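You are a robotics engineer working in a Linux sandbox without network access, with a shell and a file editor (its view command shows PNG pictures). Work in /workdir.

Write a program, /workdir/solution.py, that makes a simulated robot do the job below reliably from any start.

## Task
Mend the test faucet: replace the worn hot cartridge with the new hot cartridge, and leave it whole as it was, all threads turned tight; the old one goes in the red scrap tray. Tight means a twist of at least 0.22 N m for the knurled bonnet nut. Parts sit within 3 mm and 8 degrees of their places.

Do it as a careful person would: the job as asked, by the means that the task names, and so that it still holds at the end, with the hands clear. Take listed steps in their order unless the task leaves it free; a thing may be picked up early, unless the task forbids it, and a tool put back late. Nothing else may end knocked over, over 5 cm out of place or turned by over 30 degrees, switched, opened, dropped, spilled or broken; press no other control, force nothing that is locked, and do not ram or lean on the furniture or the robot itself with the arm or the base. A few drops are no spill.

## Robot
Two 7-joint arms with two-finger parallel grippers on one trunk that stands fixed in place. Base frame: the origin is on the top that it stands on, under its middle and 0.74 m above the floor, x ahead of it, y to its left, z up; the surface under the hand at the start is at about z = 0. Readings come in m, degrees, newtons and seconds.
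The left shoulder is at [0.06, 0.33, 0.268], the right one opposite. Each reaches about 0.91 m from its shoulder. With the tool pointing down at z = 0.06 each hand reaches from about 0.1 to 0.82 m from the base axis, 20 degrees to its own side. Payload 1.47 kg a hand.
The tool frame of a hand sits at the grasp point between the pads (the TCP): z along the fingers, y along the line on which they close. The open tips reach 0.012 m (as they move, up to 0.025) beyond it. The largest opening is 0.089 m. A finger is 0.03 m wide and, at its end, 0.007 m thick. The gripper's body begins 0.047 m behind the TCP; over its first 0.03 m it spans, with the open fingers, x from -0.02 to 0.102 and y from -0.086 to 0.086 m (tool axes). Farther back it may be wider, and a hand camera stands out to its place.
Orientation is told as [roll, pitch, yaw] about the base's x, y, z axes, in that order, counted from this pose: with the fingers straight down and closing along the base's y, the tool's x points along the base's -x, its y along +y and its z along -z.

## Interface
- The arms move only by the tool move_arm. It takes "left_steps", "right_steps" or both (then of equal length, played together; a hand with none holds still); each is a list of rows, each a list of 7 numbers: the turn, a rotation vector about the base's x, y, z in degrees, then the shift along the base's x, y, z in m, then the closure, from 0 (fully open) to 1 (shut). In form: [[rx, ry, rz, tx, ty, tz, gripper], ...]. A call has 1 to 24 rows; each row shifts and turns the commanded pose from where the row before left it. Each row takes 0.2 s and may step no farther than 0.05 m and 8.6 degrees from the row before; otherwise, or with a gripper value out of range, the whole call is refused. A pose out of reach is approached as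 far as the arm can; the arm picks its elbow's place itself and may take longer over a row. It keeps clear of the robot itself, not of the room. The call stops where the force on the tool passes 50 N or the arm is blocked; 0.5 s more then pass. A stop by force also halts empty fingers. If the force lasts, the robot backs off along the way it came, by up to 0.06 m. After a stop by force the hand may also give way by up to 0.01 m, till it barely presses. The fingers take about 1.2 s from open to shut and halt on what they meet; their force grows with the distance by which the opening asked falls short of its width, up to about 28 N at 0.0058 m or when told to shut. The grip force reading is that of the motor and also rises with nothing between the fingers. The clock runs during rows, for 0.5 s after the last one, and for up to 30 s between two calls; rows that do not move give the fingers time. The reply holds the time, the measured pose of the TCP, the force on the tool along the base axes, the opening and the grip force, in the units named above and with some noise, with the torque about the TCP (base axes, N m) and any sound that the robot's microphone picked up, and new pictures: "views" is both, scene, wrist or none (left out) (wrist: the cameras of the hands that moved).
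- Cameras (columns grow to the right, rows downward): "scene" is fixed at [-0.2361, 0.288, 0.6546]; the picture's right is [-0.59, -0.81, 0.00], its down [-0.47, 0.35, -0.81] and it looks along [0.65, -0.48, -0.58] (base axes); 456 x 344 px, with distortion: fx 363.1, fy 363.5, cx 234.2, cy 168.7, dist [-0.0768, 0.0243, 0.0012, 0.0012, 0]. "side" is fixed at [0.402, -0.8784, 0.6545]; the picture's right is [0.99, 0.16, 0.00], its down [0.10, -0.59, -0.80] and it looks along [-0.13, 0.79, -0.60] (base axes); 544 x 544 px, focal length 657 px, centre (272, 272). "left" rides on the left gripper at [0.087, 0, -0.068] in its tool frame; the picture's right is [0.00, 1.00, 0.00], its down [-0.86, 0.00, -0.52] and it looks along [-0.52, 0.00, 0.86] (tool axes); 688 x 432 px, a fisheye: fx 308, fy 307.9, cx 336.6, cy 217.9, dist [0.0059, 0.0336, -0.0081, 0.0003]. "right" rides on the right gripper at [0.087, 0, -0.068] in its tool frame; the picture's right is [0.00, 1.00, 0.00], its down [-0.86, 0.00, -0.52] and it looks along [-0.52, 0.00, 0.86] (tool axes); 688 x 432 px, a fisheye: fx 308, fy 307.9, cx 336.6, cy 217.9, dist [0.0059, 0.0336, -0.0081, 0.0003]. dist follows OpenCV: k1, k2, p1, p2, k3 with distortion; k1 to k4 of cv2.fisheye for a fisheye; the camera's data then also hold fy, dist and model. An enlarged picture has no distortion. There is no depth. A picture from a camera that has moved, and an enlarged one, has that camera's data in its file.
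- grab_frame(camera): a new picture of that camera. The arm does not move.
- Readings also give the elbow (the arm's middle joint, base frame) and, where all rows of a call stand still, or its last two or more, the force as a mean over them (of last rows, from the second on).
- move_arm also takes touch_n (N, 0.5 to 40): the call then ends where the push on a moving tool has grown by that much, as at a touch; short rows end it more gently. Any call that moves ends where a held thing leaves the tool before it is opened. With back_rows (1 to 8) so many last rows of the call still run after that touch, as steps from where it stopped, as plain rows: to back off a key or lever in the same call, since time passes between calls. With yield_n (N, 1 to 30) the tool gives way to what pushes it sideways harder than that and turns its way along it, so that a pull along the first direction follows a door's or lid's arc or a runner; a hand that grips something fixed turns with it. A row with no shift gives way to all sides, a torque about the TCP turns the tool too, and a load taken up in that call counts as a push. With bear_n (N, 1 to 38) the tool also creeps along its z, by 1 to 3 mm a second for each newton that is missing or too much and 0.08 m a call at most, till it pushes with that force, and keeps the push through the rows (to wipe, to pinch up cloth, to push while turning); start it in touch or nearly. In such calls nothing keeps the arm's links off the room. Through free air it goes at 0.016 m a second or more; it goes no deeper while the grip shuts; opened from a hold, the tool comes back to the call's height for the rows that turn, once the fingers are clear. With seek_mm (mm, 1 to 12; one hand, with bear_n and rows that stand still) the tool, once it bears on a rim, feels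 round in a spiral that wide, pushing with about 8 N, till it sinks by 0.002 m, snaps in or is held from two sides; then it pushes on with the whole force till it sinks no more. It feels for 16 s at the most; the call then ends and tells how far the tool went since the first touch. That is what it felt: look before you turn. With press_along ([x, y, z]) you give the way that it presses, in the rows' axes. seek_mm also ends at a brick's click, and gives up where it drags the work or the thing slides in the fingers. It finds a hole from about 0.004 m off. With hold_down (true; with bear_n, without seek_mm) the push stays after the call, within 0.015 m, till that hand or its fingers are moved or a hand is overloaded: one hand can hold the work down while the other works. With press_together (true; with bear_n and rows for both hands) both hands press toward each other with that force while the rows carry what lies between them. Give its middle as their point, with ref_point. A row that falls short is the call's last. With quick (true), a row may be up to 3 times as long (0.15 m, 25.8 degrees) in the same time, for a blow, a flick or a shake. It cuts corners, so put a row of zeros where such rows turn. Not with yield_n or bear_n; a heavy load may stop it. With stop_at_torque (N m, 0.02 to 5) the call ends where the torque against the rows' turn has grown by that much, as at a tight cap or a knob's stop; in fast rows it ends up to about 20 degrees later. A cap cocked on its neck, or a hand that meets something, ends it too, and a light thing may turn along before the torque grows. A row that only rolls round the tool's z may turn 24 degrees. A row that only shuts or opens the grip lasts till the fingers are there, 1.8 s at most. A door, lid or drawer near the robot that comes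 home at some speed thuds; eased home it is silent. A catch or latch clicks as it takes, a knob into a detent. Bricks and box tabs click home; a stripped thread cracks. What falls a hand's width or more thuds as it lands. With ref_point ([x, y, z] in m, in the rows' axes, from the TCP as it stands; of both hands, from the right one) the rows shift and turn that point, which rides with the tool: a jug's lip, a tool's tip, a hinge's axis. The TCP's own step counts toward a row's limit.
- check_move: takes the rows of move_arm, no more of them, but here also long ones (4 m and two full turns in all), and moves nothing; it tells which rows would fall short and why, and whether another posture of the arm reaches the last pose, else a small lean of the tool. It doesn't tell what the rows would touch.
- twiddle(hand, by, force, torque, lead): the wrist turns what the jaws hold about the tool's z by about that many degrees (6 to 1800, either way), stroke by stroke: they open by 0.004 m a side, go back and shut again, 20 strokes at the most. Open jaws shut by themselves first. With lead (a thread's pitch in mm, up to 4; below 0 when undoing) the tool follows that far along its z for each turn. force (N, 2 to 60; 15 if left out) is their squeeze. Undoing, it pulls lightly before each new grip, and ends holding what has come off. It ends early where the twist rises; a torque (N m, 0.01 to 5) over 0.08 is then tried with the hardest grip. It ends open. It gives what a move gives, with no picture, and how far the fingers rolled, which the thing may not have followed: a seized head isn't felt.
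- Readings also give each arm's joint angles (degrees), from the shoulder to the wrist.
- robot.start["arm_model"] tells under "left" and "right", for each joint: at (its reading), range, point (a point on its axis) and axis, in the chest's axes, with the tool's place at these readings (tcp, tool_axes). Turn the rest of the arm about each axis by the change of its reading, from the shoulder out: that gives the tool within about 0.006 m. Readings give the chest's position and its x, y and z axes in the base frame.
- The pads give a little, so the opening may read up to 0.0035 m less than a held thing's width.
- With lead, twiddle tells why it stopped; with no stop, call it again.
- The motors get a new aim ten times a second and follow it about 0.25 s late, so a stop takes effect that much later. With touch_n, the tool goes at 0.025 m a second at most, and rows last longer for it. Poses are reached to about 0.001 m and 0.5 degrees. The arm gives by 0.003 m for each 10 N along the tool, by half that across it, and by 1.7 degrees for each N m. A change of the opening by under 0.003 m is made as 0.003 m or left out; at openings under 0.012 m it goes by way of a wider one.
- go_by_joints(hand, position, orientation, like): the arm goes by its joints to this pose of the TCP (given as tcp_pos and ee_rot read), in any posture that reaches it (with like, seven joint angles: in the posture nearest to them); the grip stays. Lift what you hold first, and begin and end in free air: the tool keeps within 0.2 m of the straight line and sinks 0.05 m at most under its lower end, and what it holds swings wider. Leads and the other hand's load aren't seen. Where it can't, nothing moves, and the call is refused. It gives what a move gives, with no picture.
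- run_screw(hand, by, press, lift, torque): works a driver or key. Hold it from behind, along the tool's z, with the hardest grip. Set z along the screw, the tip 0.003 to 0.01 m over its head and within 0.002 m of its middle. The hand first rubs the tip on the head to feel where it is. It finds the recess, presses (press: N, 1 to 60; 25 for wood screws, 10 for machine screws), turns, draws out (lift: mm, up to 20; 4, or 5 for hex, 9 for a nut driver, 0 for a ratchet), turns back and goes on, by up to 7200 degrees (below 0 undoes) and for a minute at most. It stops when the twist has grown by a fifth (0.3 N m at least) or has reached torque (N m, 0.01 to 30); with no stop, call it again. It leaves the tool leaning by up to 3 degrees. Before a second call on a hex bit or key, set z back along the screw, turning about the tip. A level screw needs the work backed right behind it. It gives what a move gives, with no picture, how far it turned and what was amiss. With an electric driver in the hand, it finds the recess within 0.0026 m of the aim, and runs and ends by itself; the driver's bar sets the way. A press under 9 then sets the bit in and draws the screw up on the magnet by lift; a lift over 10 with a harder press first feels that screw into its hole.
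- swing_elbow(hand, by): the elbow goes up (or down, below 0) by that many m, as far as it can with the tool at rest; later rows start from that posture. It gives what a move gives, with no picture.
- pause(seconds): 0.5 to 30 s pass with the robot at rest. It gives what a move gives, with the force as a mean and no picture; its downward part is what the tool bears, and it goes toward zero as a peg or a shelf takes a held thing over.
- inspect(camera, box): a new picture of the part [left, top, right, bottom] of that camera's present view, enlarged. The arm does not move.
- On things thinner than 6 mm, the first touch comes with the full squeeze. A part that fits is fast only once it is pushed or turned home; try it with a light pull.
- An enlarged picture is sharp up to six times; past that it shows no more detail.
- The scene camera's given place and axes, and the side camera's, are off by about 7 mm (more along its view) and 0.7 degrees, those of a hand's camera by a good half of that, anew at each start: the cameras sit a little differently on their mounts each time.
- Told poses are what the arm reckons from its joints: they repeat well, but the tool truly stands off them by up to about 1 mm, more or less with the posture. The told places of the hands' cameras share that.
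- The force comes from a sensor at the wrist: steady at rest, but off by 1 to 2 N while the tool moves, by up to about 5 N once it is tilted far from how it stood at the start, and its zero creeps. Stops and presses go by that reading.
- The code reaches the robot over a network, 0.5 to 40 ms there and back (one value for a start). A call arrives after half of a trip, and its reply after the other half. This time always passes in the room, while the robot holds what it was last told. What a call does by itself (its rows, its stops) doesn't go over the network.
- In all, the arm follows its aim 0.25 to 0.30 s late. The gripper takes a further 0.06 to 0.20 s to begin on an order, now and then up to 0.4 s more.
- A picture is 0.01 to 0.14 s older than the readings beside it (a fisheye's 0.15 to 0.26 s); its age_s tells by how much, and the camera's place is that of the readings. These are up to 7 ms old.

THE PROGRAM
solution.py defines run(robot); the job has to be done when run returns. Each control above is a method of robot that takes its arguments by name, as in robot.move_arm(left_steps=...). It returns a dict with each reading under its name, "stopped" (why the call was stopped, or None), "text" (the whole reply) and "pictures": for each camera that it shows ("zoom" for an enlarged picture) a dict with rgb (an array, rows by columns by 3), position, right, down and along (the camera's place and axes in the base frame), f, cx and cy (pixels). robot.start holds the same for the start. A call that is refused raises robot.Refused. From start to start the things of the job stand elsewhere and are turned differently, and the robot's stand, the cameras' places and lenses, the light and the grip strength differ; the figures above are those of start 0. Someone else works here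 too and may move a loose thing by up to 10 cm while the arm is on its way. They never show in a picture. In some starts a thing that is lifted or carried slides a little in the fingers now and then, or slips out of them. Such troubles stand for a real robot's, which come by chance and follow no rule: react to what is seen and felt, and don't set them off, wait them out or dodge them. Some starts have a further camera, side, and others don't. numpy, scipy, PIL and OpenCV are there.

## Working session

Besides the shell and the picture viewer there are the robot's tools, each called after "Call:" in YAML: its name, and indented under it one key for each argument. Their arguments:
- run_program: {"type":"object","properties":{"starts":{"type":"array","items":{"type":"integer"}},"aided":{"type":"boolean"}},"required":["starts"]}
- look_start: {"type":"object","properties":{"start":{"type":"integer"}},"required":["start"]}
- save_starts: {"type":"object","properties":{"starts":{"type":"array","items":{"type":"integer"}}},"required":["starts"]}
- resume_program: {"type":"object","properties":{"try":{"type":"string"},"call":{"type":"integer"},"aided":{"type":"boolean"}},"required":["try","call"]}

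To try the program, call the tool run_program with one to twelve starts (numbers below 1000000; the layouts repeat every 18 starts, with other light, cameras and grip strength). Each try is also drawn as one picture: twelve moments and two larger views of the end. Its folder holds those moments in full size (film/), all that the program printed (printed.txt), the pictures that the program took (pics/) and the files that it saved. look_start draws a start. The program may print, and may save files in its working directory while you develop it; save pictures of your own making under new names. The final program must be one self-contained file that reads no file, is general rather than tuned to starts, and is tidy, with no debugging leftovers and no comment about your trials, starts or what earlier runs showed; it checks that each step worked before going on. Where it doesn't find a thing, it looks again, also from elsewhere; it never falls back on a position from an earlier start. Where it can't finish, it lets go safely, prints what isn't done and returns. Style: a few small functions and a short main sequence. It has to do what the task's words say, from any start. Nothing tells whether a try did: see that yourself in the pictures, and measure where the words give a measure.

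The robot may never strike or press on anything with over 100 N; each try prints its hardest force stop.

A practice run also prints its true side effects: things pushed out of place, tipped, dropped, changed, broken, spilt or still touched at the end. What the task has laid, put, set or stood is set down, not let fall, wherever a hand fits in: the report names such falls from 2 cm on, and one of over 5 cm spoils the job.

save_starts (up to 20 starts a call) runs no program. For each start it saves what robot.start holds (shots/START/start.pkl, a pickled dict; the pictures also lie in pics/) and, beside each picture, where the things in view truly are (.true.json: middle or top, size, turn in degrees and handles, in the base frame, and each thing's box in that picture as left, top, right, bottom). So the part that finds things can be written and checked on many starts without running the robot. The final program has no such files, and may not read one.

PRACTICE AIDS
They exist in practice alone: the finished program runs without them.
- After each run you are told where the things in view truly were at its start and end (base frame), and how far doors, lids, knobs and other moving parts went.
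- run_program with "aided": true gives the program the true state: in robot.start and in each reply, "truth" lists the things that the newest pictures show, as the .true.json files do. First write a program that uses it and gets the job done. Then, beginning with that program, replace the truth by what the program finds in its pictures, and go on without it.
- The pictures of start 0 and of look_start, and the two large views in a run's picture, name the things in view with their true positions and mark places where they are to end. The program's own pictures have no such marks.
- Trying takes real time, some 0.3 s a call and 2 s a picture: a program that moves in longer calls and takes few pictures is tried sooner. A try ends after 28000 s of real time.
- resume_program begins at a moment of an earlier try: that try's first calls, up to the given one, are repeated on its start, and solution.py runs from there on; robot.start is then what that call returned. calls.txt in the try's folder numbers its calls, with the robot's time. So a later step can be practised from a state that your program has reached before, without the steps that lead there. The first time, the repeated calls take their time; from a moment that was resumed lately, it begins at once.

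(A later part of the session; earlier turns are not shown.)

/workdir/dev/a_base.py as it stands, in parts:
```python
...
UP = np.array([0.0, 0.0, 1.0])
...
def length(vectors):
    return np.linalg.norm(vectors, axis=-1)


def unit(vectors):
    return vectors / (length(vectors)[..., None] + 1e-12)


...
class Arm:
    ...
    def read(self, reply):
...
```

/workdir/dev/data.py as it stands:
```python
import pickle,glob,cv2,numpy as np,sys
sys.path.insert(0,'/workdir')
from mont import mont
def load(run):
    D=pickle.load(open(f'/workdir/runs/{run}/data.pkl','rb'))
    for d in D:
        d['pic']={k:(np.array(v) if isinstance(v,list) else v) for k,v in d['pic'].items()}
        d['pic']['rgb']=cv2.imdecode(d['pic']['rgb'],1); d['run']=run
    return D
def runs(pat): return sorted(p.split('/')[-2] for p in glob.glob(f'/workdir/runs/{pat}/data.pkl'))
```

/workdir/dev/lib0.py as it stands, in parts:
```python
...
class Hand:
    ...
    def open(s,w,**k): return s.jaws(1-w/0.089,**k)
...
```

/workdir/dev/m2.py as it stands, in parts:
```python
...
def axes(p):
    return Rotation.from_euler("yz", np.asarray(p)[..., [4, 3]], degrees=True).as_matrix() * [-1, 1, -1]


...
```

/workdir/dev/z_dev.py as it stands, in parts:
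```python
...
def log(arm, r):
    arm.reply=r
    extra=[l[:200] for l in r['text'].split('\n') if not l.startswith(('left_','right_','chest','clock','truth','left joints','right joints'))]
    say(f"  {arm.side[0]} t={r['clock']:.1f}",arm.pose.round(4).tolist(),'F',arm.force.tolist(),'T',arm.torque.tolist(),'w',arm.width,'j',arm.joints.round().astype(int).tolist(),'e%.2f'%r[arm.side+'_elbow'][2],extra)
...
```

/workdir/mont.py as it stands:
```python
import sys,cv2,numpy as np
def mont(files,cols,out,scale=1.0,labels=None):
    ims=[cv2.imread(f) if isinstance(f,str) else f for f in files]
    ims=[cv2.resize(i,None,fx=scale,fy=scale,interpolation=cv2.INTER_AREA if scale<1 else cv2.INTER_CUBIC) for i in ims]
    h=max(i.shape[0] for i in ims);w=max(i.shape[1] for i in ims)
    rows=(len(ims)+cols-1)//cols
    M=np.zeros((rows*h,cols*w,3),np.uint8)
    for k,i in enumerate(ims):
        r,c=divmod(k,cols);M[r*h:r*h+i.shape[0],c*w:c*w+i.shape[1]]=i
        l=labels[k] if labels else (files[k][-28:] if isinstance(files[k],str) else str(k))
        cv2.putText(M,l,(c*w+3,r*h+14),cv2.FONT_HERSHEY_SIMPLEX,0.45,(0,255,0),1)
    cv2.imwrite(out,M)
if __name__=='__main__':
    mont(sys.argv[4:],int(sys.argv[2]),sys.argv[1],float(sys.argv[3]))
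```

```bash
cd /workdir/dev && python -c "
from data import *
D=load('016_start36')
for i,d in enumerate(D): print(i,d['tag'],d['name'],d['kind'],d['pose'].round(3).tolist(),d.get('axis'))
print({k:v for k,v in D[0]['pic'].items() if k!='rgb'})
print(D[0]['truth'])
" | cut -c1-1500
```

```text
0 survey None right [0.282, -0.04, 0.33, -12.9, -0.1] None
1 survey None right [0.282, -0.041, 0.33, -82.8, -0.1] None
2 survey None right [0.282, -0.041, 0.33, -172.7, -0.1] None
3 survey None right [0.282, -0.04, 0.33, -242.6, -0.1] None
4 survey None right [0.282, -0.041, 0.22, -237.6, -0.1] None
5 survey None right [0.282, -0.041, 0.18, -127.9, -0.0] None
6 survey None right [0.282, -0.041, 0.141, -17.6, -0.0] None
7 seated knob right [0.282, -0.041, 0.155, -45.0, 0.0] None
8 seated knob zoom [0.282, -0.041, 0.155, -45.0, 0.0] None
9 held knob right [0.282, -0.041, 0.156, -45.0, 0.0] None
10 held knob zoom [0.282, -0.041, 0.156, -45.0, 0.0] None
11 carried knob right [0.146, -0.076, 0.067, 0.2, 0.1] None
12 carried knob zoom [0.146, -0.076, 0.067, 0.2, 0.1] None
13 parked knob right [0.146, -0.076, 0.097, 0.2, 0.1] [0. 0. 1.]
14 look knob right [0.147, -0.077, 0.11, -0.3, 0.1] [0. 0. 1.]
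15 look knob zoom [0.147, -0.077, 0.11, -0.3, 0.1] [0. 0. 1.]
16 look knob right [0.148, -0.077, 0.2, -75.0, -0.2] [0. 0. 1.]
17 look knob zoom [0.148, -0.077, 0.2, -75.0, -0.2] [0. 0. 1.]
18 above knob right [0.165, -0.046, 0.095, -120.199, -30.2] [0. 0. 1.]
19 above knob zoom [0.165, -0.046, 0.095, -120.199, -30.2] [0. 0. 1.]
20 held knob right [0.165, -0.046, 0.095, -120.15, -30.1] [0. 0. 1.]
21 held knob zoom [0.165, -0.046, 0.095, -120.15, -30.1] [0. 0. 1.]
22 carried knob right [0.572, -0.26, 0.074, -150.3, 49.8] [0. 0. 1.]
23 carried knob zoom [0.572, -0.26, 0.074, -150.3, 49.8] [0. 0. 1.]
24 parked knob right [0.537, -0.279, 0.084, -150.377, 50.2] [-0.86863151 -0.49545867  0.        ]
25 look knob right [0.578, -0.259, 0.11, -150.101, -0.3] [-0.86863151 -0.49545867  0.        ]
26 look knob zoom [0.578, -0.259, 0.11, -150.101, -0.3] [-0.86863151 -0.49545867  0.        ]
27 look knob right [0.578, -0.259, 0.2, -224.902, -0.4] [-0.86863151 -0.49545867  0.        ]
28 look knob zoom [0.578, -0.259, 0.2, -224.902, -0.4] [-0.86863151 -0.49545867  0.        ]
29 look knob right [0.578, -0.259, 0.11, 59.899, -0.3] [-0.86863151 -0.49545867  0.        ]
30 look knob zoom [0.578, -0.259, 0.11, 59.899, -0.3] [-0.86863151 -0.49545867  0.        ]
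31 above knob right [0.61, -0.242, 0.101, -150.452, -30.202] [-0.86863151 -0.49545867  0.        ]
32 above knob zoom [0.61, -0.242, 0.101, -150.452, -30.202] [-0.86863151 -0.49545867  0.        ]
33 held knob right [0.61, -0.241, 0.102, -150.452, -30.302] [-0.86863151 -0.49545867  0.        ]
34 held knob zoom [0.61, -0.241, 0.102, -150.452, -30.302] [-0.86863151 -0.49545867  0.        ]
35 carried knob right [0.154, -0.081, 0.076, -29.802, 29.701] [-0.86863151 -0.49545867  0.        ]
36 carried knob zoom [0.154, -0.081, 0.076, -29.802, 29.701] [-0.86863151 -0.49545867  0.        ]
37 parked knob right [0.176, -0.093, 0.093, -29.802, 29.701] [-0. -0. -1.]
38 look knob right [0.154, -0.081, 0.11, -30.1, 0.0] [-0. -0. -1.]
39 look knob zoom [0.154, -0.081, 0.11, -30.1, 0.0] [-0. -0. -1.]
40 look knob right [0.154, -0.08, 0.2, -105.1, -0.1] [-0. -0. -1.]
41 look knob zoom [0.154, -0.08, 0.2, -105.1, -0.1] [-0. -0. -1.]
42 seated sleeve right [0.282, -0.042, 0.156, -45.5, 0.0] None
43 seated sleeve zoom [0.282, -0.042, 0.156, -45.5, 0.0] None
44 held sleeve right [0.282, -0.042, 0.161, -45.2, 0.0] None
45 held sleeve zoom [0.282, -0.042, 0.161, -45.2, 0.0] None
46 carried sleeve right [0.247, 0.107, 0.074, -60.2, -0.1] None
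47 carried sleeve zoom [0.247, 0.107, 0.074, -60.2, -0.1] None
48 parked sleeve right [0.248, 0.106, 0.103, -60.2, -0.1] [0. 0. 1.]
49 look sleeve right [0.247, 0.106, 0.11, -60.2, -0.1] [0. 0. 1.]
50 look sleeve zoom [0.247, 0.106, 0.11, -60.2, -0.1] [0. 0. 1.]
51 look sleeve right [0.247, 0.106, 0.2, -135.0, 0.1] [0. 0. 1.]
52 look sleeve zoom [0.247, 0.106, 0.2, -135.0, 0.1] [0. 0. 1.]
53 above sleeve right [0.256, 0.141, 0.099, -105.05, -30.1] [0. 0. 1.]
54 above sleeve zoom [0.256, 0.141, 0.099, -105.05, -30.1] [0. 0. 1.]
55 held sleeve right [0.256, 0.142, 0.099, -105.05, -30.1] [0. 0. 1.]
56 held sleeve zoom [0.256, 0.142, 0.099, -105.05, -30.1] [0. 0. 1.]
57 carried sleeve right [0.259, 0.101, 0.074, -29.976, 49.9] [0. 0. 1.]
58 carried sleeve zoom [0.259, 0.101, 0.074, -29.976, 49.9] [0. 0. 1.]
59 parked sleeve right [0.292, 0.082, 0.088, -29.976, 49.9] [ 0.86536405 -0.50114376  0.        ]
60 look sleeve right [0.248, 0.104, 0.11, -30.0, 0.4] [ 0.86536405 -0.50114376  0.        ]
61 look sleeve zoom [0.248, 0.104, 0.11, -30.0, 0.4] [ 0.86536405 -0.50114376  0.        ]
62 look sleeve right [0.248, 0.104, 0.2, -104.9, -0.0] [ 0.86536405 -0.50114376  0.        ]
63 look sleeve zoom [0.248, 0.104, 0.2, -104.9, -0.0] [ 0.86536405 -0.50114376  0.        ]
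64 look sleeve right [0.248, 0.103, 0.111, -180.099, 0.3] [ 0.86536405 -0.50114376  0.        ]
65 look sleeve zoom [0.248, 0.103, 0.111, -180.099, 0.3] [ 0.86536405 -0.50114376  0.        ]
66 above sleeve right [0.218, 0.122, 0.103, -30.1, -29.9] [ 0.86536405 -0.50114376  0.        ]
67 above sleeve zoom [0.218, 0.122, 0.103, -30.1, -29.9] [ 0.86536405 -0.50114376  0.        ]
68 held sleeve right [0.217, 0.122, 0.102, -30.15, -29.901] [ 0.86536405 -0.50114376  0.        ]
69 held sleeve zoom [0.217, 0.122, 0.102, -30.15, -29.901] [ 0.86536405 -0.50114376  0.        ]
70 carried sleeve right [0.251, 0.102, 0.077, -59.95, 30.2] [ 0.86536405 -0.50114376  0.        ]
71 carried sleeve zoom [0.251, 0.102, 0.077, -59.95, 30.2] [ 0.86536405 -0.50114376  0.        ]
72 parked sleeve right [0.264, 0.08, 0.099, -59.95, 30.2] [-0. -0. -1.]
73 look sleeve right [0.254, 0.1, 0.109, -60.0, 0.1] [-0. -0. -1.]
74 look sleeve zoom [0.254, 0.1, 0.109, -60.0, 0.1] [-0. -0. -1.]
75 look sleeve right [0.252, 0.1, 0.2, -135.0, -0.1] [-0. -0. -1.]
76 look sleeve zoom [0.252, 0.1, 0.2, -135.0, -0.1] [-0. -0. -1.]
77 seated nut right [0.283, -0.043, 0.155, -89.8, 0.1] None
78 seated nut zoom [0.283, -0.043, 0.155, -89.8, 0.1] None
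79 held nut right [0.283, -0.043, 0.163, 30.1, 0.0] None
80 held nut zoom [0.283, -0.043, 0.163, 30.1, 0.0] None
81 carried nut right [0.333, -0.274, 0.067, -269.8, 0.0] None
82 carried nut zoom [0.333, -0.274, 0.067, -269.8, 0.0] None
83 parked nut right [0.332, -0.274, 0.096, -269.8, 0.0] [0. 0. 1.]
84 look nut right [0.333, -0.275, 0.11, -269.8, 0.0] [0. 0. 1.]
85 look nut zoom [0.333, -0.275, 0.11, -269.8, 0.0] [0. 0. 1.]
86 look nut right [0.333, -0.276, 0.2, -195.199, 0.2] [0. 0. 1.]
87 look nut zoom [0.333, -0.276, 0.2, -195.199, 0.2] [0. 0. 1.]
88 above nut right [0.351, -0.307, 0.096, -239.9, -29.8] [0. 0. 1.]
89 above nut zoom [0.351, -0.307, 0.096, -239.9, -29.8] [0. 0. 1.]
90 held nut right [0.351, -0.307, 0.095, -239.9, -29.8] [0. 0. 1.]
91 held nut zoom [0.351, -0.307, 0.095, -239.9, -29.8] [0. 0. 1.]
92 carried nut right [0.57, -0.238, 0.07, -240.094, 49.901] [0. 0. 1.]
93 carried nut zoom [0.57, -0.238, 0.07, -240.094, 49.901] [0. 0. 1.]
94 parked nut right [0.55, -0.205, 0.083, -240.094, 50.001] [-0.49777159  0.86730816  0.        ]
95 look nut right [0.581, -0.25, 0.109, -239.7, 0.0] [-0.49777159  0.86730816  0.        ]
96 look nut zoom [0.581, -0.25, 0.109, -239.7, 0.0] [-0.49777159  0.86730816  0.        ]
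97 look nut right [0.581, -0.25, 0.2, -165.099, 0.3] [-0.49777159  0.86730816  0.        ]
98 look nut zoom [0.581, -0.25, 0.2, -165.099, 0.3] [-0.49777159  0.86730816  0.        ]
99 look nut right [0.581, -0.25, 0.11, -90.0, 0.1] [-0.49777159  0.86730816  0.        ]
100 look nut zoom [0.581, -0.25, 0.11, -90.0, 0.1] [-0.49777159  0.86730816  0.        ]
101 above nut right [0.598, -0.282, 0.098, -240.1, -29.9] [-0.49777159  0.86730816  0.        ]
102 above nut zoom [0.598, -0.282, 0.098, -240.1, -29.9] [-0.49777159  0.86730816  0.        ]
103 held nut right [0.599, -0.282, 0.098, -240.1, -29.9] [-0.49777159  0.86730816  0.        ]
104 held nut zoom [0.599, -0.282, 0.098, -240.1, -29.9] [-0.49777159  0.86730816  0.        ]
105 carried nut right [0.364, -0.362, 0.068, -239.9, 29.9] [-0.49777159  0.86730816  0.        ]
106 carried nut zoom [0.364, -0.362, 0.068, -239.9, 29.9] [-0.49777159  0.86730816  0.        ]
107 parked nut right [0.351, -0.341, 0.092, -239.9, 29.9] [-0. -0. -1.]
108 look nut right [0.363, -0.363, 0.11, -240.197, 0.3] [-0. -0. -1.]
109 look nut zoom [0.363, -0.363, 0.11, -240.197, 0.3] [-0. -0. -1.]
110 look nut right [0.364, -0.363, 0.199, -165.199, 0.3] [-0. -0. -1.]
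111 look nut zoom [0.364, -0.363, 0.199, -165.199, 0.3] [-0. -0. -1.]
112 seated old right [0.283, -0.042, 0.155, -44.799, 0.2] None
113 seated old zoom [0.283, -0.042, 0.155, -44.799, 0.2] None
114 held old right [0.283, -0.043, 0.179, -44.799, 0.2] None
115 held old zoom [0.283, -0.043, 0.179, -44.799, 0.2] None
116 carried old right [0.572, -0.219, 0.091, -60.1, 0.0] None
117 carried old zoom [0.572, -0.219, 0.091, -60.1, 0.0] None
118 parked old right [0.572, -0.22, 0.121, -60.1, 0.0] [0. 0. 1.]
119 look old right [0.572, -0.219, 0.11, -60.1, 0.0] [0. 0. 1.]
120 look old zoom [0.572, -0.219, 0.11, -60.1, 0.0] [0. 0. 1.]
121 look old right [0.572, -0.22, 0.2, -134.899, 0.4] [0. 0. 1.]
122 look old zoom [0.572, -0.22, 0.2, -134.899, 0.4] [0. 0. 1.]
123 above old right [0.563, -0.184, 0.119, -75.199, -29.8] [0. 0. 1.]
124 above old zoom [0.563, -0.184, 0.119, -75.199, -29.8] [0. 0. 1.]
125 held old right [0.563, -0.184, 0.119, -75.199, -29.8] [0. 0. 1.]
126 held old zoom [0.563, -0.184, 0.119, -75.199, -29.8] [0. 0. 1.]
127 carried old right [0.554, -0.23, 0.067, -149.923, 50.0] [0. 0. 1.]
128 carried old zoom [0.554, -0.23, 0.067, -149.923, 50.0] [0. 0. 1.]
129 parked old right [0.52, -0.249, 0.08, -149.923, 50.0] [-0.86679381 -0.49866672  0.        ]
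130 look old right [0.572, -0.221, 0.11, -149.899, 0.2] [-0.86679381 -0.49866672  0.        ]
131 look old zoom [0.572, -0.221, 0.11, -149.899, 0.2] [-0.86679381 -0.49866672  0.        ]
132 look old right [0.572, -0.221, 0.2, -224.999, 0.2] [-0.86679381 -0.49866672  0.        ]
133 look old zoom [0.572, -0.221, 0.2, -224.999, 0.2] [-0.86679381 -0.49866672  0.        ]
134 look old right [0.572, -0.221, 0.11, -75.1, 0.3] [-0.86679381 -0.49866672  0.        ]
135 look old zoom [0.572, -0.221, 0.11, -75.1, 0.3] [-0.86679381 -0.49866672  0.        ]
136 above new right [0.15, 0.117, 0.119, -89.9, -29.7] [0. 0. 1.]
137 above new zoom [0.15, 0.117, 0.119, -89.9, -29.7] [0. 0. 1.]
138 held new right [0.15, 0.117, 0.119, -89.9, -29.7] [0. 0. 1.]
139 held new zoom [0.15, 0.117, 0.119, -89.9, -29.7] [0. 0. 1.]
140 carried new right [0.646, -0.309, 0.067, -119.969, 50.301] [0. 0. 1.]
141 carried new zoom [0.646, -0.309, 0.067, -119.969, 50.301] [0. 0. 1.]
142 parked new right [0.627, -0.342, 0.08, -120.046, 50.3] [-0.50035658 -0.86581943  0.        ]
143 look new right [0.652, -0.288, 0.11, -119.9, 0.1] [-0.50035658 -0.86581943  0.        ]
144 look new zoom [0.652, -0.288, 0.11, -119.9, 0.1] [-0.50035658 -0.86581943  0.        ]
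145 look new right [0.652, -0.288, 0.2, -194.9, -0.0] [-0.50035658 -0.86581943  0.        ]
146 look new zoom [0.652, -0.288, 0.2, -194.9, -0.0] [-0.50035658 -0.86581943  0.        ]
147 look new right [0.652, -0.288, 0.11, -269.8, -0.2] [-0.50035658 -0.86581943  0.        ]
148 look new zoom [0.652, -0.288, 0.11, -269.8, -0.2] [-0.50035658 -0.86581943  0.        ]
149 survey None right [0.283, -0.041, 0.329, -262.9, -0.0] None
150 survey None right [0.283, -0.041, 0.33, -172.7, -0.0] None
151 survey None right [0.283, -0.041, 0.33, -82.6, -0.0] None
152 survey None right [0.283, -0.041, 0.33, -12.7, -0.1] None
153 survey None right [0.283, -0.041, 0.22, -17.5, -0.1] None
154 survey None right [0.283, -0.041, 0.18, -127.701, -0.1] None
155 survey None right [0.282, -0.041, 0.14, -237.8, -0.4] None
{'position': array([ 0.197 , -0.0208,  0.3986]), 'right': array([ 0.2251,  0.9744, -0.0037]), 'down': array([ 0.833 , -0.1904,  0.5194]), 'along': array([ 0.5054, -0.1201, -0.8545]), 'f': 308.0, 'cx': 336.6, 'cy': 217.9, 'fy': 307.9, 'dist': array([ 0.0059,  0.0336, -0.0081,  0.0003]), 'model': 'fisheye', 'age_s': 0.2}
[{'name': 'hot cartridge', 'centre': [0.15, 0.081, 0.028], 'size': [0.019, 0.027, 0.056], 'yaw': 33.0, 'tilt': 0, 'foot_top_z': [0.0, 0.056]}, {'name': 'trim sleeve', 'centre': [0.283, -0.042, 0.048], 'size': [0.046, 0.046, 0.035], 'yaw': -45.0, 'tilt': 0, 'foot_top_z': [0.03, 0.065]}, {'name': 'trim sleeve', 'centre': [0.424, -0.184, 0.048], 'size': [0.046, 0.046, 0.035], 'yaw': -45.0, 'tilt': 0, 'foot_top_z': [0.03, 0.065]}, {'name': 'hot knob', 'centre': [0.283, -0.042, 0.092], 'size': [0.046, 0.046, 0.031], 'yaw': -45.0, 'tilt': 0, 'foot_top_z': [0.077, 0.108]}, {'name': 'cold knob', 'centre': [0.424, -0.184, 0.092], 'size': [0.046, 0.046, 0.031], 'yaw': -45.0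, 'tilt': 0, 'foot_top_z': [0.077, 0.108]}, {'name': 'red scrap tray', 'top': [0.509, -0.353, 0.004], 'size': [0.114, 0.084], 'yaw': -45.0}, {'name': 'leaflet', 'centre': [0.53, 0.108, 0.133], 'size': [0.42, 0.193, 0.265], 'yaw': -51.0, 'tilt': 0, 'foot_top_z': [0.0, 0.265]}, {'name': 'faucet grease tin', 'centre': [0.184, 0.495, 0.02], 'size': [0.056, 0.056, 0.04], 'yaw': -45.0, 'tilt': 0, 'foot_top_z': [0.0, 0.04]}]
```

```bash
cd /workdir/dev && python -c "
from data import *
D=load('016_start36')
def M(idx,out,cols,s): mont([D[i]['pic']['rgb'][:,:,::-1].copy() for i in idx],cols,out,s,[f\"{i} {D[i]['tag']} {D[i]['name']}\" for i in idx])
M([8,10,15,17,19,21,26,28,30,32,39,41],'/workdir/view/a.png',4,0.55)
M([43,45,50,52,54,56,61,63,65,67,74,76],'/workdir/view/b.png',4,0.55)
M([78,80,85,87,89,91,96,98,100,102,109,111],'/workdir/view/c.png',4,0.55)
M([113,115,120,122,124,131,133,135,137,139,144,148],'/workdir/view/d.png',4,0.55)
M([149,150,151,152],'/workdir/view/e.png',2,1.1)
"
```

```text
(no output)
```

View /workdir/view/a.png

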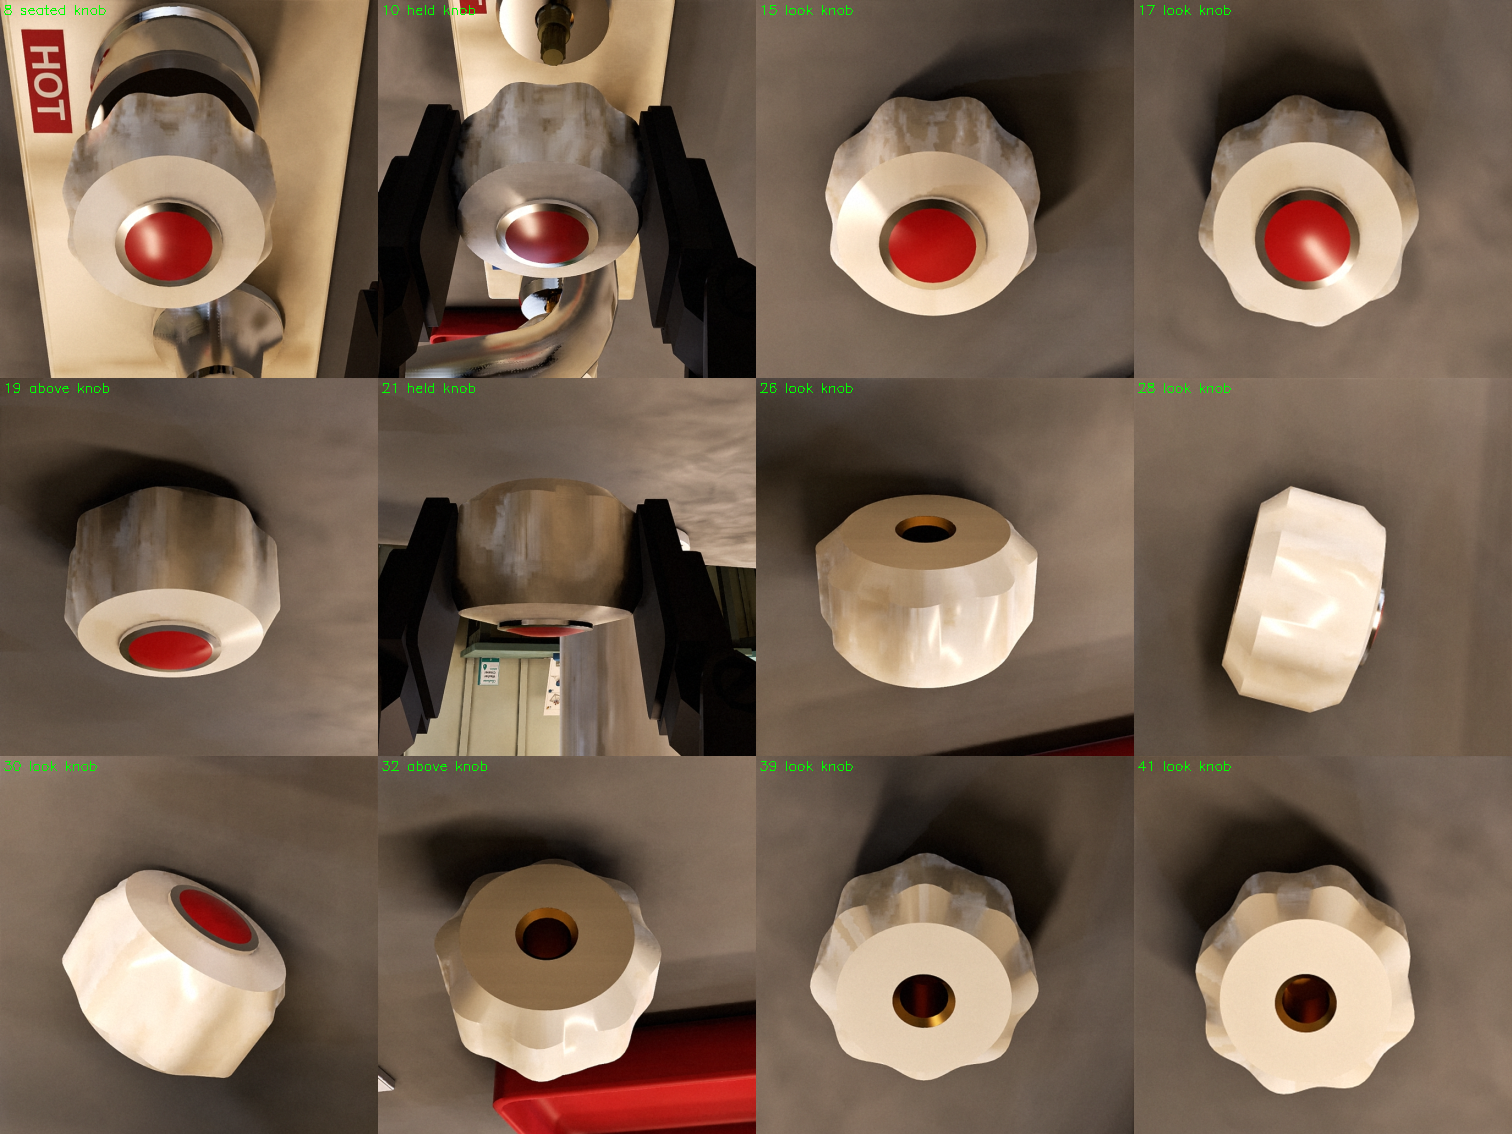

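View /workdir/view/b.png

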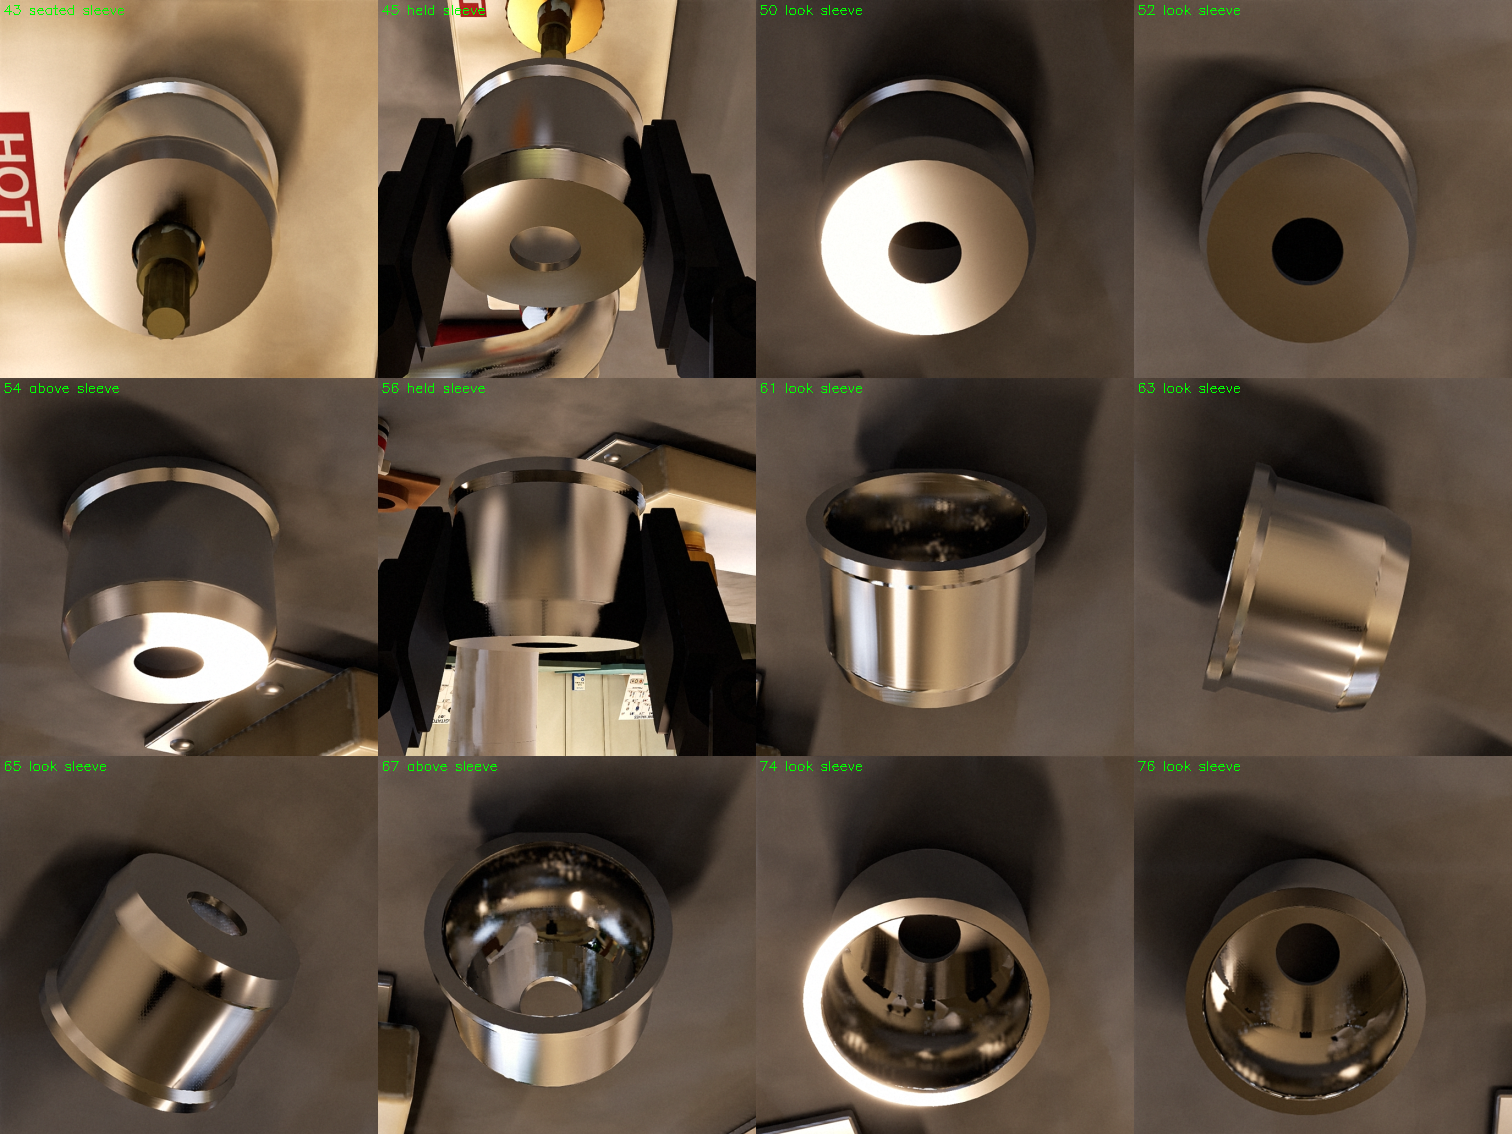

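View /workdir/view/c.png

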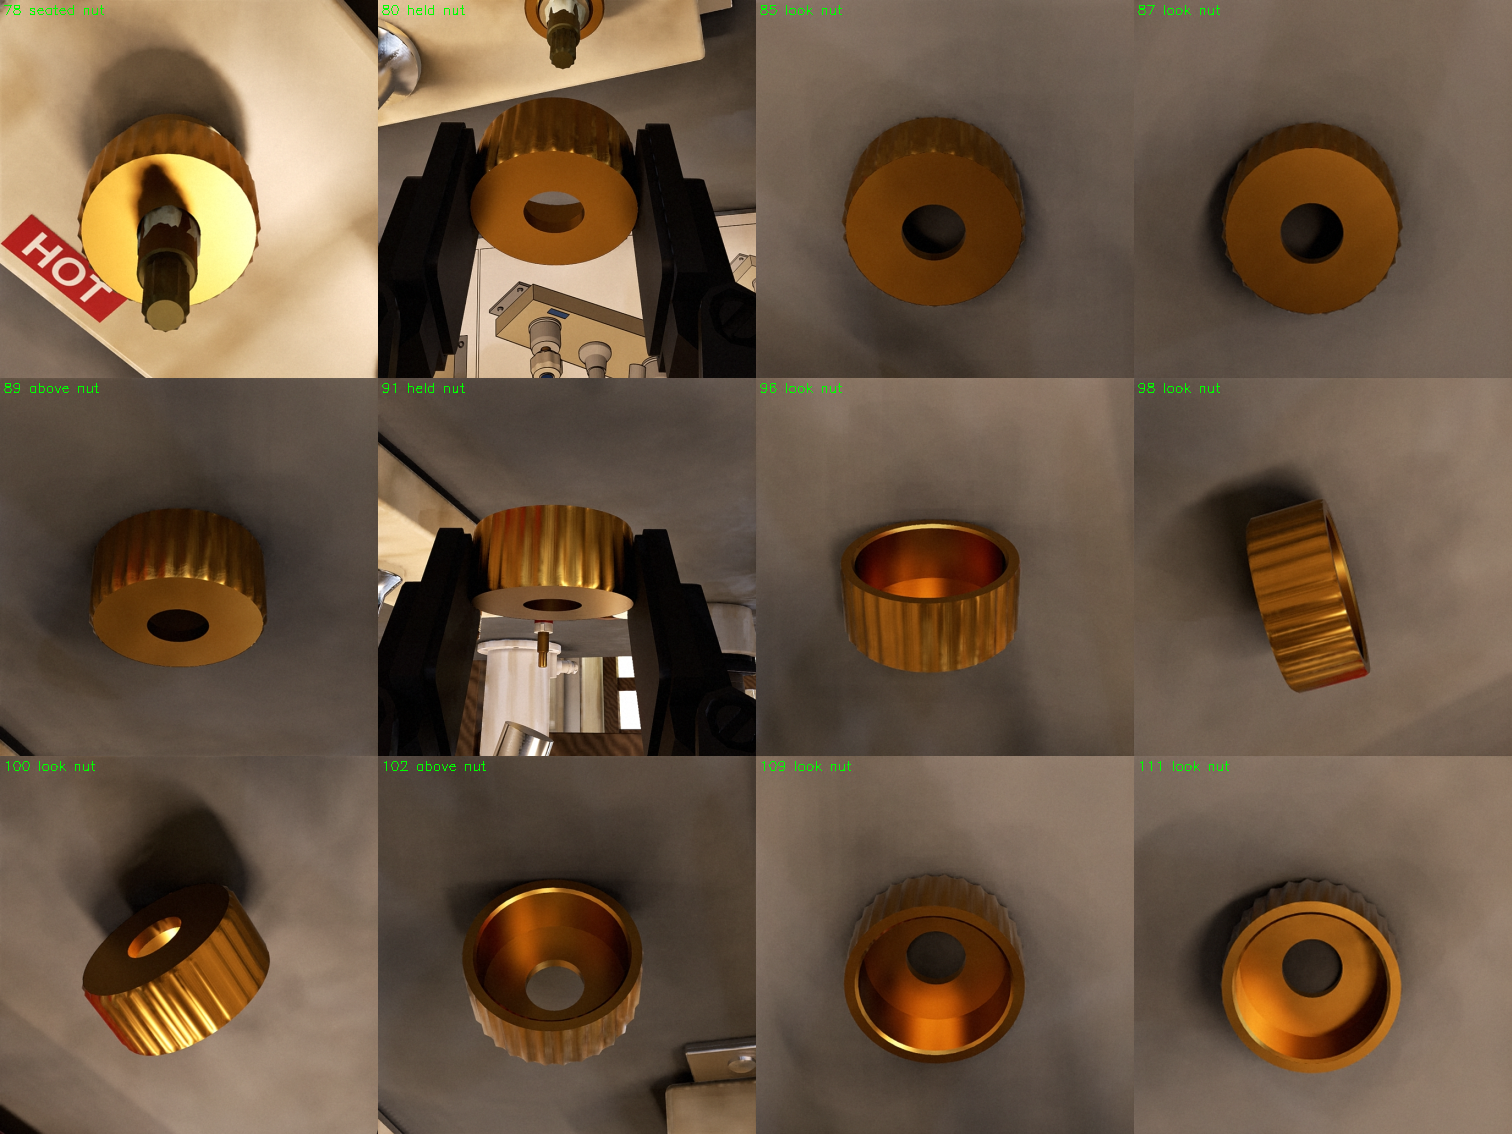

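View /workdir/view/d.png

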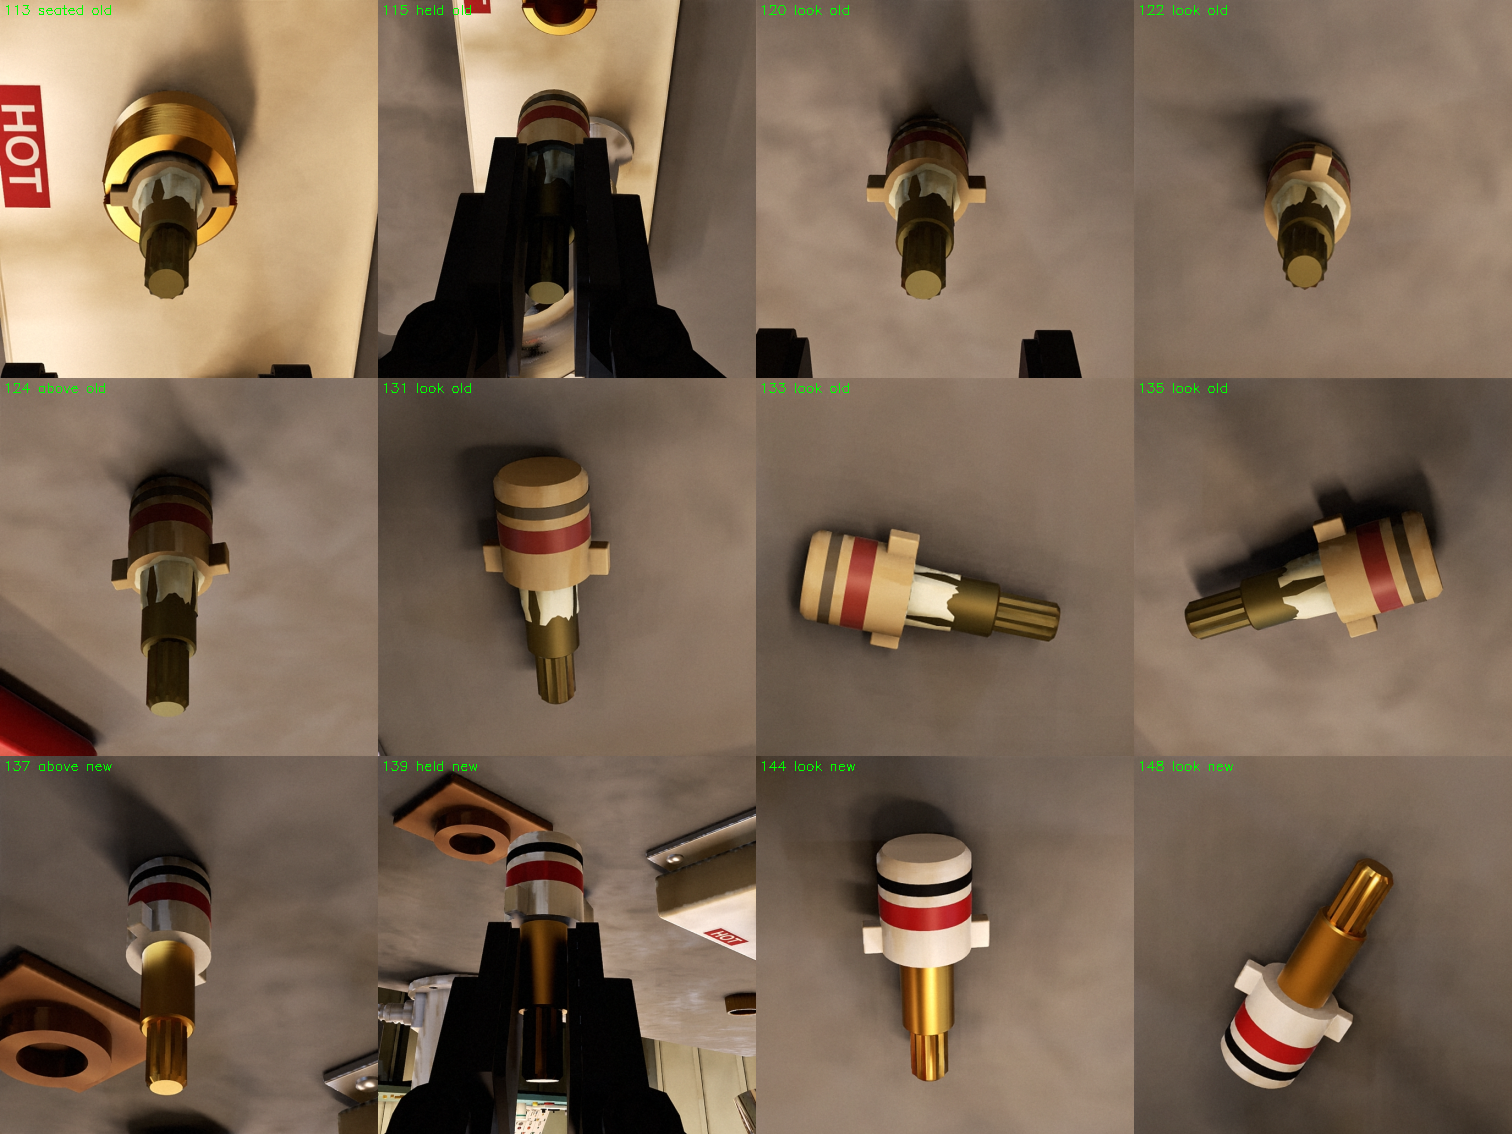

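View /workdir/view/e.png

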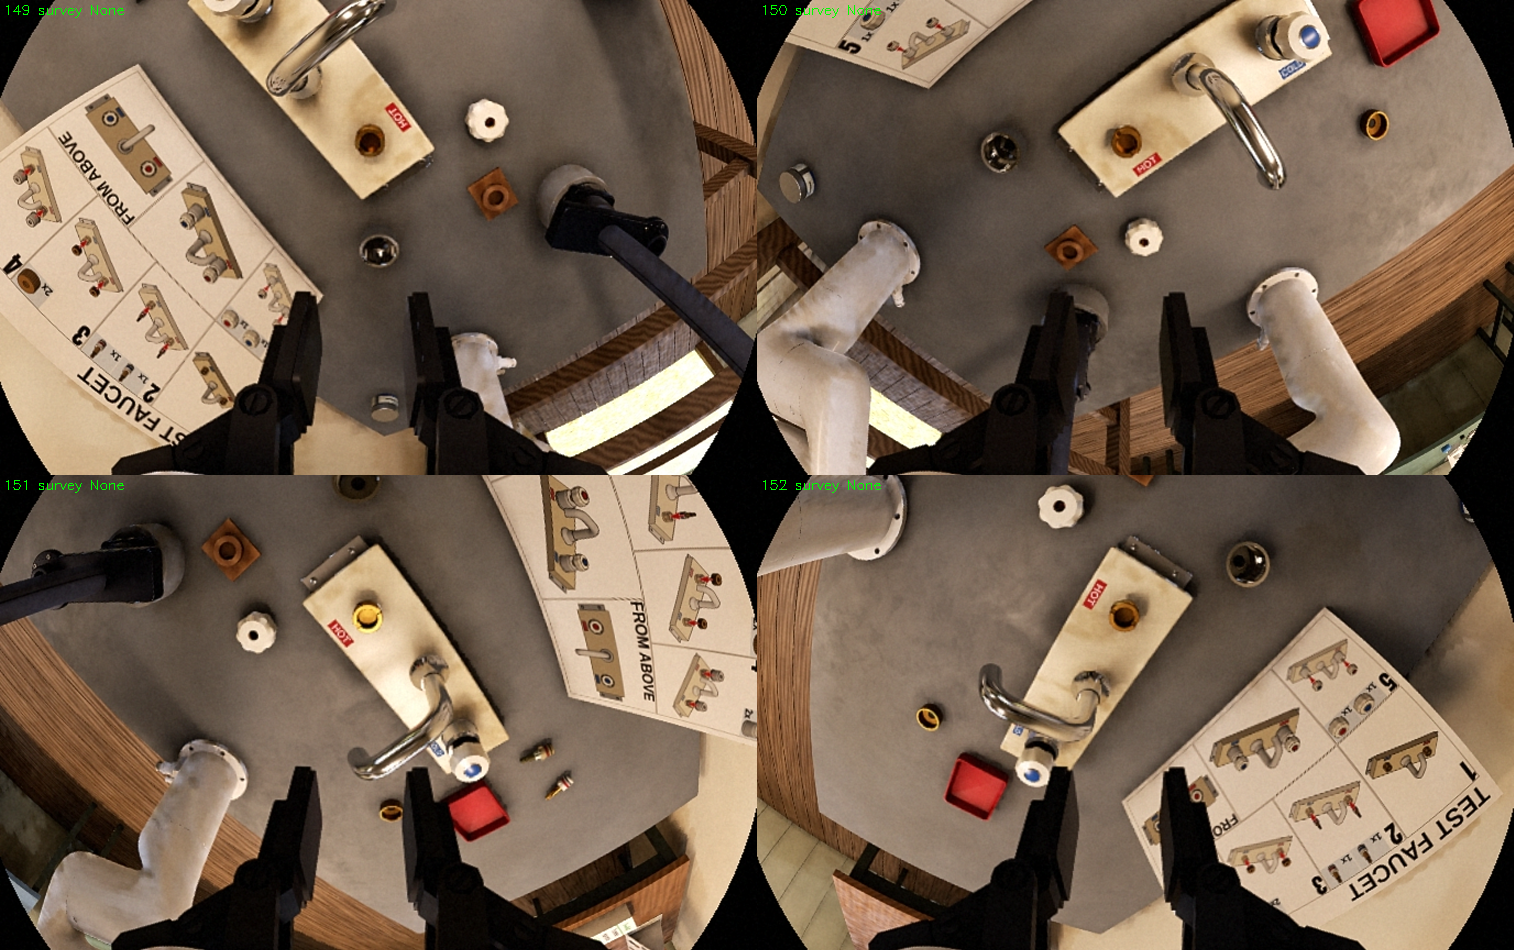

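```bash
cd /workdir/dev && cat > b_see.py <<'EOF'


# ---------------------------------------------------------------- pictures

class View:
    """A picture with its camera, set right by the mount's error (shift and turn in the camera's axes)."""

    def __init__(self, picture, mount=np.zeros(6)):
        self.picture, self.rgb, self.fields = picture, picture["rgb"], {}
        self.middle, self.focus = np.array([picture["cx"], picture["cy"]]), picture["f"]
        self.fisheye = picture.get("model") == "fisheye"
        self.remount(mount)

    def remount(self, mount):
        told = np.array([self.picture[name] for name in ("right", "down", "along")])
        self.axes, self.eye = Rotation.from_rotvec(mount[3:]).as_matrix() @ told, self.picture["position"] + mount[:3] @ told
        return self

    def project(self, points):
        local = (points - self.eye).astype(np.float32) @ self.axes.T.astype(np.float32)
        off, depth = np.hypot(local[..., 0], local[..., 1]) + 1e-9, local[..., 2]
        bent = np.arctan2(off, depth) if self.fisheye else off / np.maximum(depth, 1e-3)
        terms = list(self.picture.get("dist", []))[:4 if self.fisheye else 2]
        bent = bent * np.polyval(np.float32(terms[::-1] + [1]), np.minimum(bent * bent, 2))
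        return self.middle.astype(np.float32) + local[..., :2] * (self.focus * bent / off)[..., None]

    def sample(self, image, pixels):
        """The image's values at these pixels, and which of them lie in the picture."""
        flat = pixels.reshape(-1, 2)
        rows = np.resize(flat, (-(-len(flat) // 1024), 1024, 2))
        values = cv2.remap(image, rows, None, cv2.INTER_LINEAR).reshape(rows.size // 2, -1)[:len(flat)]
        inside = (np.minimum(pixels[..., 0], pixels[..., 1]) > 0) & (pixels[..., 0] < image.shape[1] - 1) & (pixels[..., 1] < image.shape[0] - 1)
        return values.reshape(*pixels.shape[:-1], -1), inside

    def edges(self, blur):
        """At each pixel the double angle of the edge there, as a vector about 1 long on any clear edge."""
        if not self.fields:
            image = cv2.GaussianBlur(np.log(self.rgb.astype(np.float32) + 20), (0, 0), 0.7 if self.fisheye else 1.2)
            slope = cv2.Sobel(image, -1, 1, 0) + 1j * cv2.Sobel(image, -1, 0, 1)
            field = (slope * slope).sum(-1)
            size = np.abs(field)
            field /= cv2.dilate(size, np.ones((3, 3))) + FAINT * np.median(size)
            self.fields[0] = np.dstack([field.real, field.imag]).astype(np.float32)
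        if blur not in self.fields:
            self.fields[blur] = cv2.GaussianBlur(self.fields[0], (0, 0), blur) * np.hypot(1, blur / 1.3)
        return self.fields[blur]

    def match(self, points, tangents, shown, slack):
        """How well edges through the points lie on those in the picture, give or take slack metres."""
        blur = slack * self.focus / length(points.reshape(-1, 3)[0] - self.eye)
        pixels = self.project(points)
        run = self.project(points + 0.001 * tangents) - pixels
        x, y = run[..., 0], run[..., 1]
        field, inside = self.sample(self.edges(2 ** (round(2 * np.log2(blur)) / 2) if blur > 0.6 else 0), pixels)
        agree = (field[..., 0] * (y * y - x * x) - field[..., 1] * 2 * x * y) / (x * x + y * y + 1e-9)
        return (np.minimum(agree, 1) * shown).sum(-1) / (shown.sum(-1) + 1e-9)

FAINT = 12

class Shape:
    """A round part. Rims are (radius, height, lowest and highest slope from which it shows), walls (radius, from, to), in mm."""

    def __init__(self, height, rims, walls):
        self.height, self.rims, self.walls = height, rims, walls

    def outline(self, middles, axes, eye, gap):
        """Points, gap mm apart, on the edges of the part at each place; their tangents; which of them face the eye."""
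        rims = [(*rim, turn) for rim in self.rims for turn in np.linspace(-np.pi, np.pi, int(6.3 * rim[0] / gap) + 4, endpoint=False)]
        walls = [(r, z, 0, 0, side) for r, low, high in self.walls for z in np.arange(low + gap / 4, high, gap) for side in (-1, 1)]
        r, z, low, high, turn = np.array(rims + walls).T
        r, z, low, high, wall = r / 1000, z / 1000 - self.height / 2, np.radians(low), np.radians(high), np.arange(len(r)) >= len(rims)
        above = ((eye - middles) * axes).sum(-1)[:, None]
        aside = eye - middles - above * axes
        far = length(aside)[:, None]
        frames = np.stack([unit(aside), np.cross(axes, unit(aside)), axes], 1)
        turn = np.where(wall, turn * np.arccos(np.minimum(r / (far + 1e-9), 1)), turn)
        cos, sin, zero = np.cos(turn), np.sin(turn), np.zeros_like(turn)
        facing = [np.cos(slope) * (far * cos - r) + np.sin(slope) * (above - z) > 0 for slope in (low, high)]
        tangents = np.where(wall[:, None], UP, np.stack([-sin, cos, zero], -1))
        points = middles[:, None] + np.stack([r * cos, r * sin, z + zero], -1) @ frames
        return points, tangents @ frames, np.where(wall, far > 0.4 * np.abs(above), facing[0] | facing[1])

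    def score(self, views, middles, axes, slack):
        return np.mean([view.match(*self.outline(middles, axes, view.eye, 2 + 1000 * slack), slack) for view in views], 0)


def climb(score, start, spread, slack, rounds=12):
    """The numbers near start that score best; score takes many sets of them and a slack that shrinks as they gather."""
    random, middle, scatter = np.random.default_rng(0), np.zeros(len(start)), np.eye(len(start))
    for now in np.geomspace(*slack, rounds):
        tries = random.multivariate_normal(middle, scatter, 150)
        best = tries[np.argsort(-score(start + tries * spread, now))[:12]]
        middle, scatter = best.mean(0), 0.25 * scatter + 0.75 * (best - middle).T @ (best - middle) / 12 * 0.6
    found = start + middle * spread
    return found, score(found[None], slack[1])[0]
EOF
cat > lib.py <<'EOF'
import sys,time,collections
sys.path.insert(0,'/workdir/dev')
from data import load,runs,mont
exec(open('/workdir/dev/a_base.py').read()); exec(open('/workdir/dev/b_see.py').read())
np.set_printoptions(precision=4,suppress=True,linewidth=200)
def draw(v,shape,mid,ax,col=(0,255,0),im=None):
    im=v.rgb[:,:,::-1].copy() if im is None else im
    p,t,s=shape.outline(mid[None],ax[None],v.eye,1.5)
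    for q in v.project(p)[s]: cv2.circle(im,tuple((q*8).round().astype(int)),8 if not v.fisheye else 0,col,-1,cv2.LINE_AA,3)
    return im
def tr(d,name):
    return [t for t in d['truth'] if t['name']==name]
EOF
cat > t1.py <<'EOF'
from lib import *
K=Shape(0.031,[(18.5,29,90,90),(10.5,30,90,90),(8.5,30.3,90,90)],[])
D=load('016_start36')
ims=[]
for i in (8,15,17,19):
    d=D[i]; v=View(d['pic']); c=np.array(tr(d,'hot knob')[0]['centre'])
    t=time.time()
    x,s=climb(lambda p,sl:K.score([v],p,np.tile(UP,(len(p),1)),sl),c,np.array([0.004,0.004,0]),(0.002,0.0001))
    print(i,(x-c)*1000,s,time.time()-t)
    ims.append(draw(v,K,x,UP)); f=v.edges(0); ims.append((np.dstack([np.hypot(f[...,0],f[...,1])]*3)*255).clip(0,255).astype(np.uint8))
mont(ims,4,'/workdir/view/a.png',0.6)
EOF
python t1.py
```

```text
8 [ 1.3582 -5.3746  0.    ] 0.2165479110075853 0.1938939094543457
15 [ 4.4793 -1.248   0.    ] 0.20837642605905368 0.13028812408447266
17 [-1.3191 -5.9857  0.    ] 0.13526471988347877 0.12668085098266602
19 [-7.6481 -1.274   0.    ] 0.24689578605575382 0.1274547576904297
```

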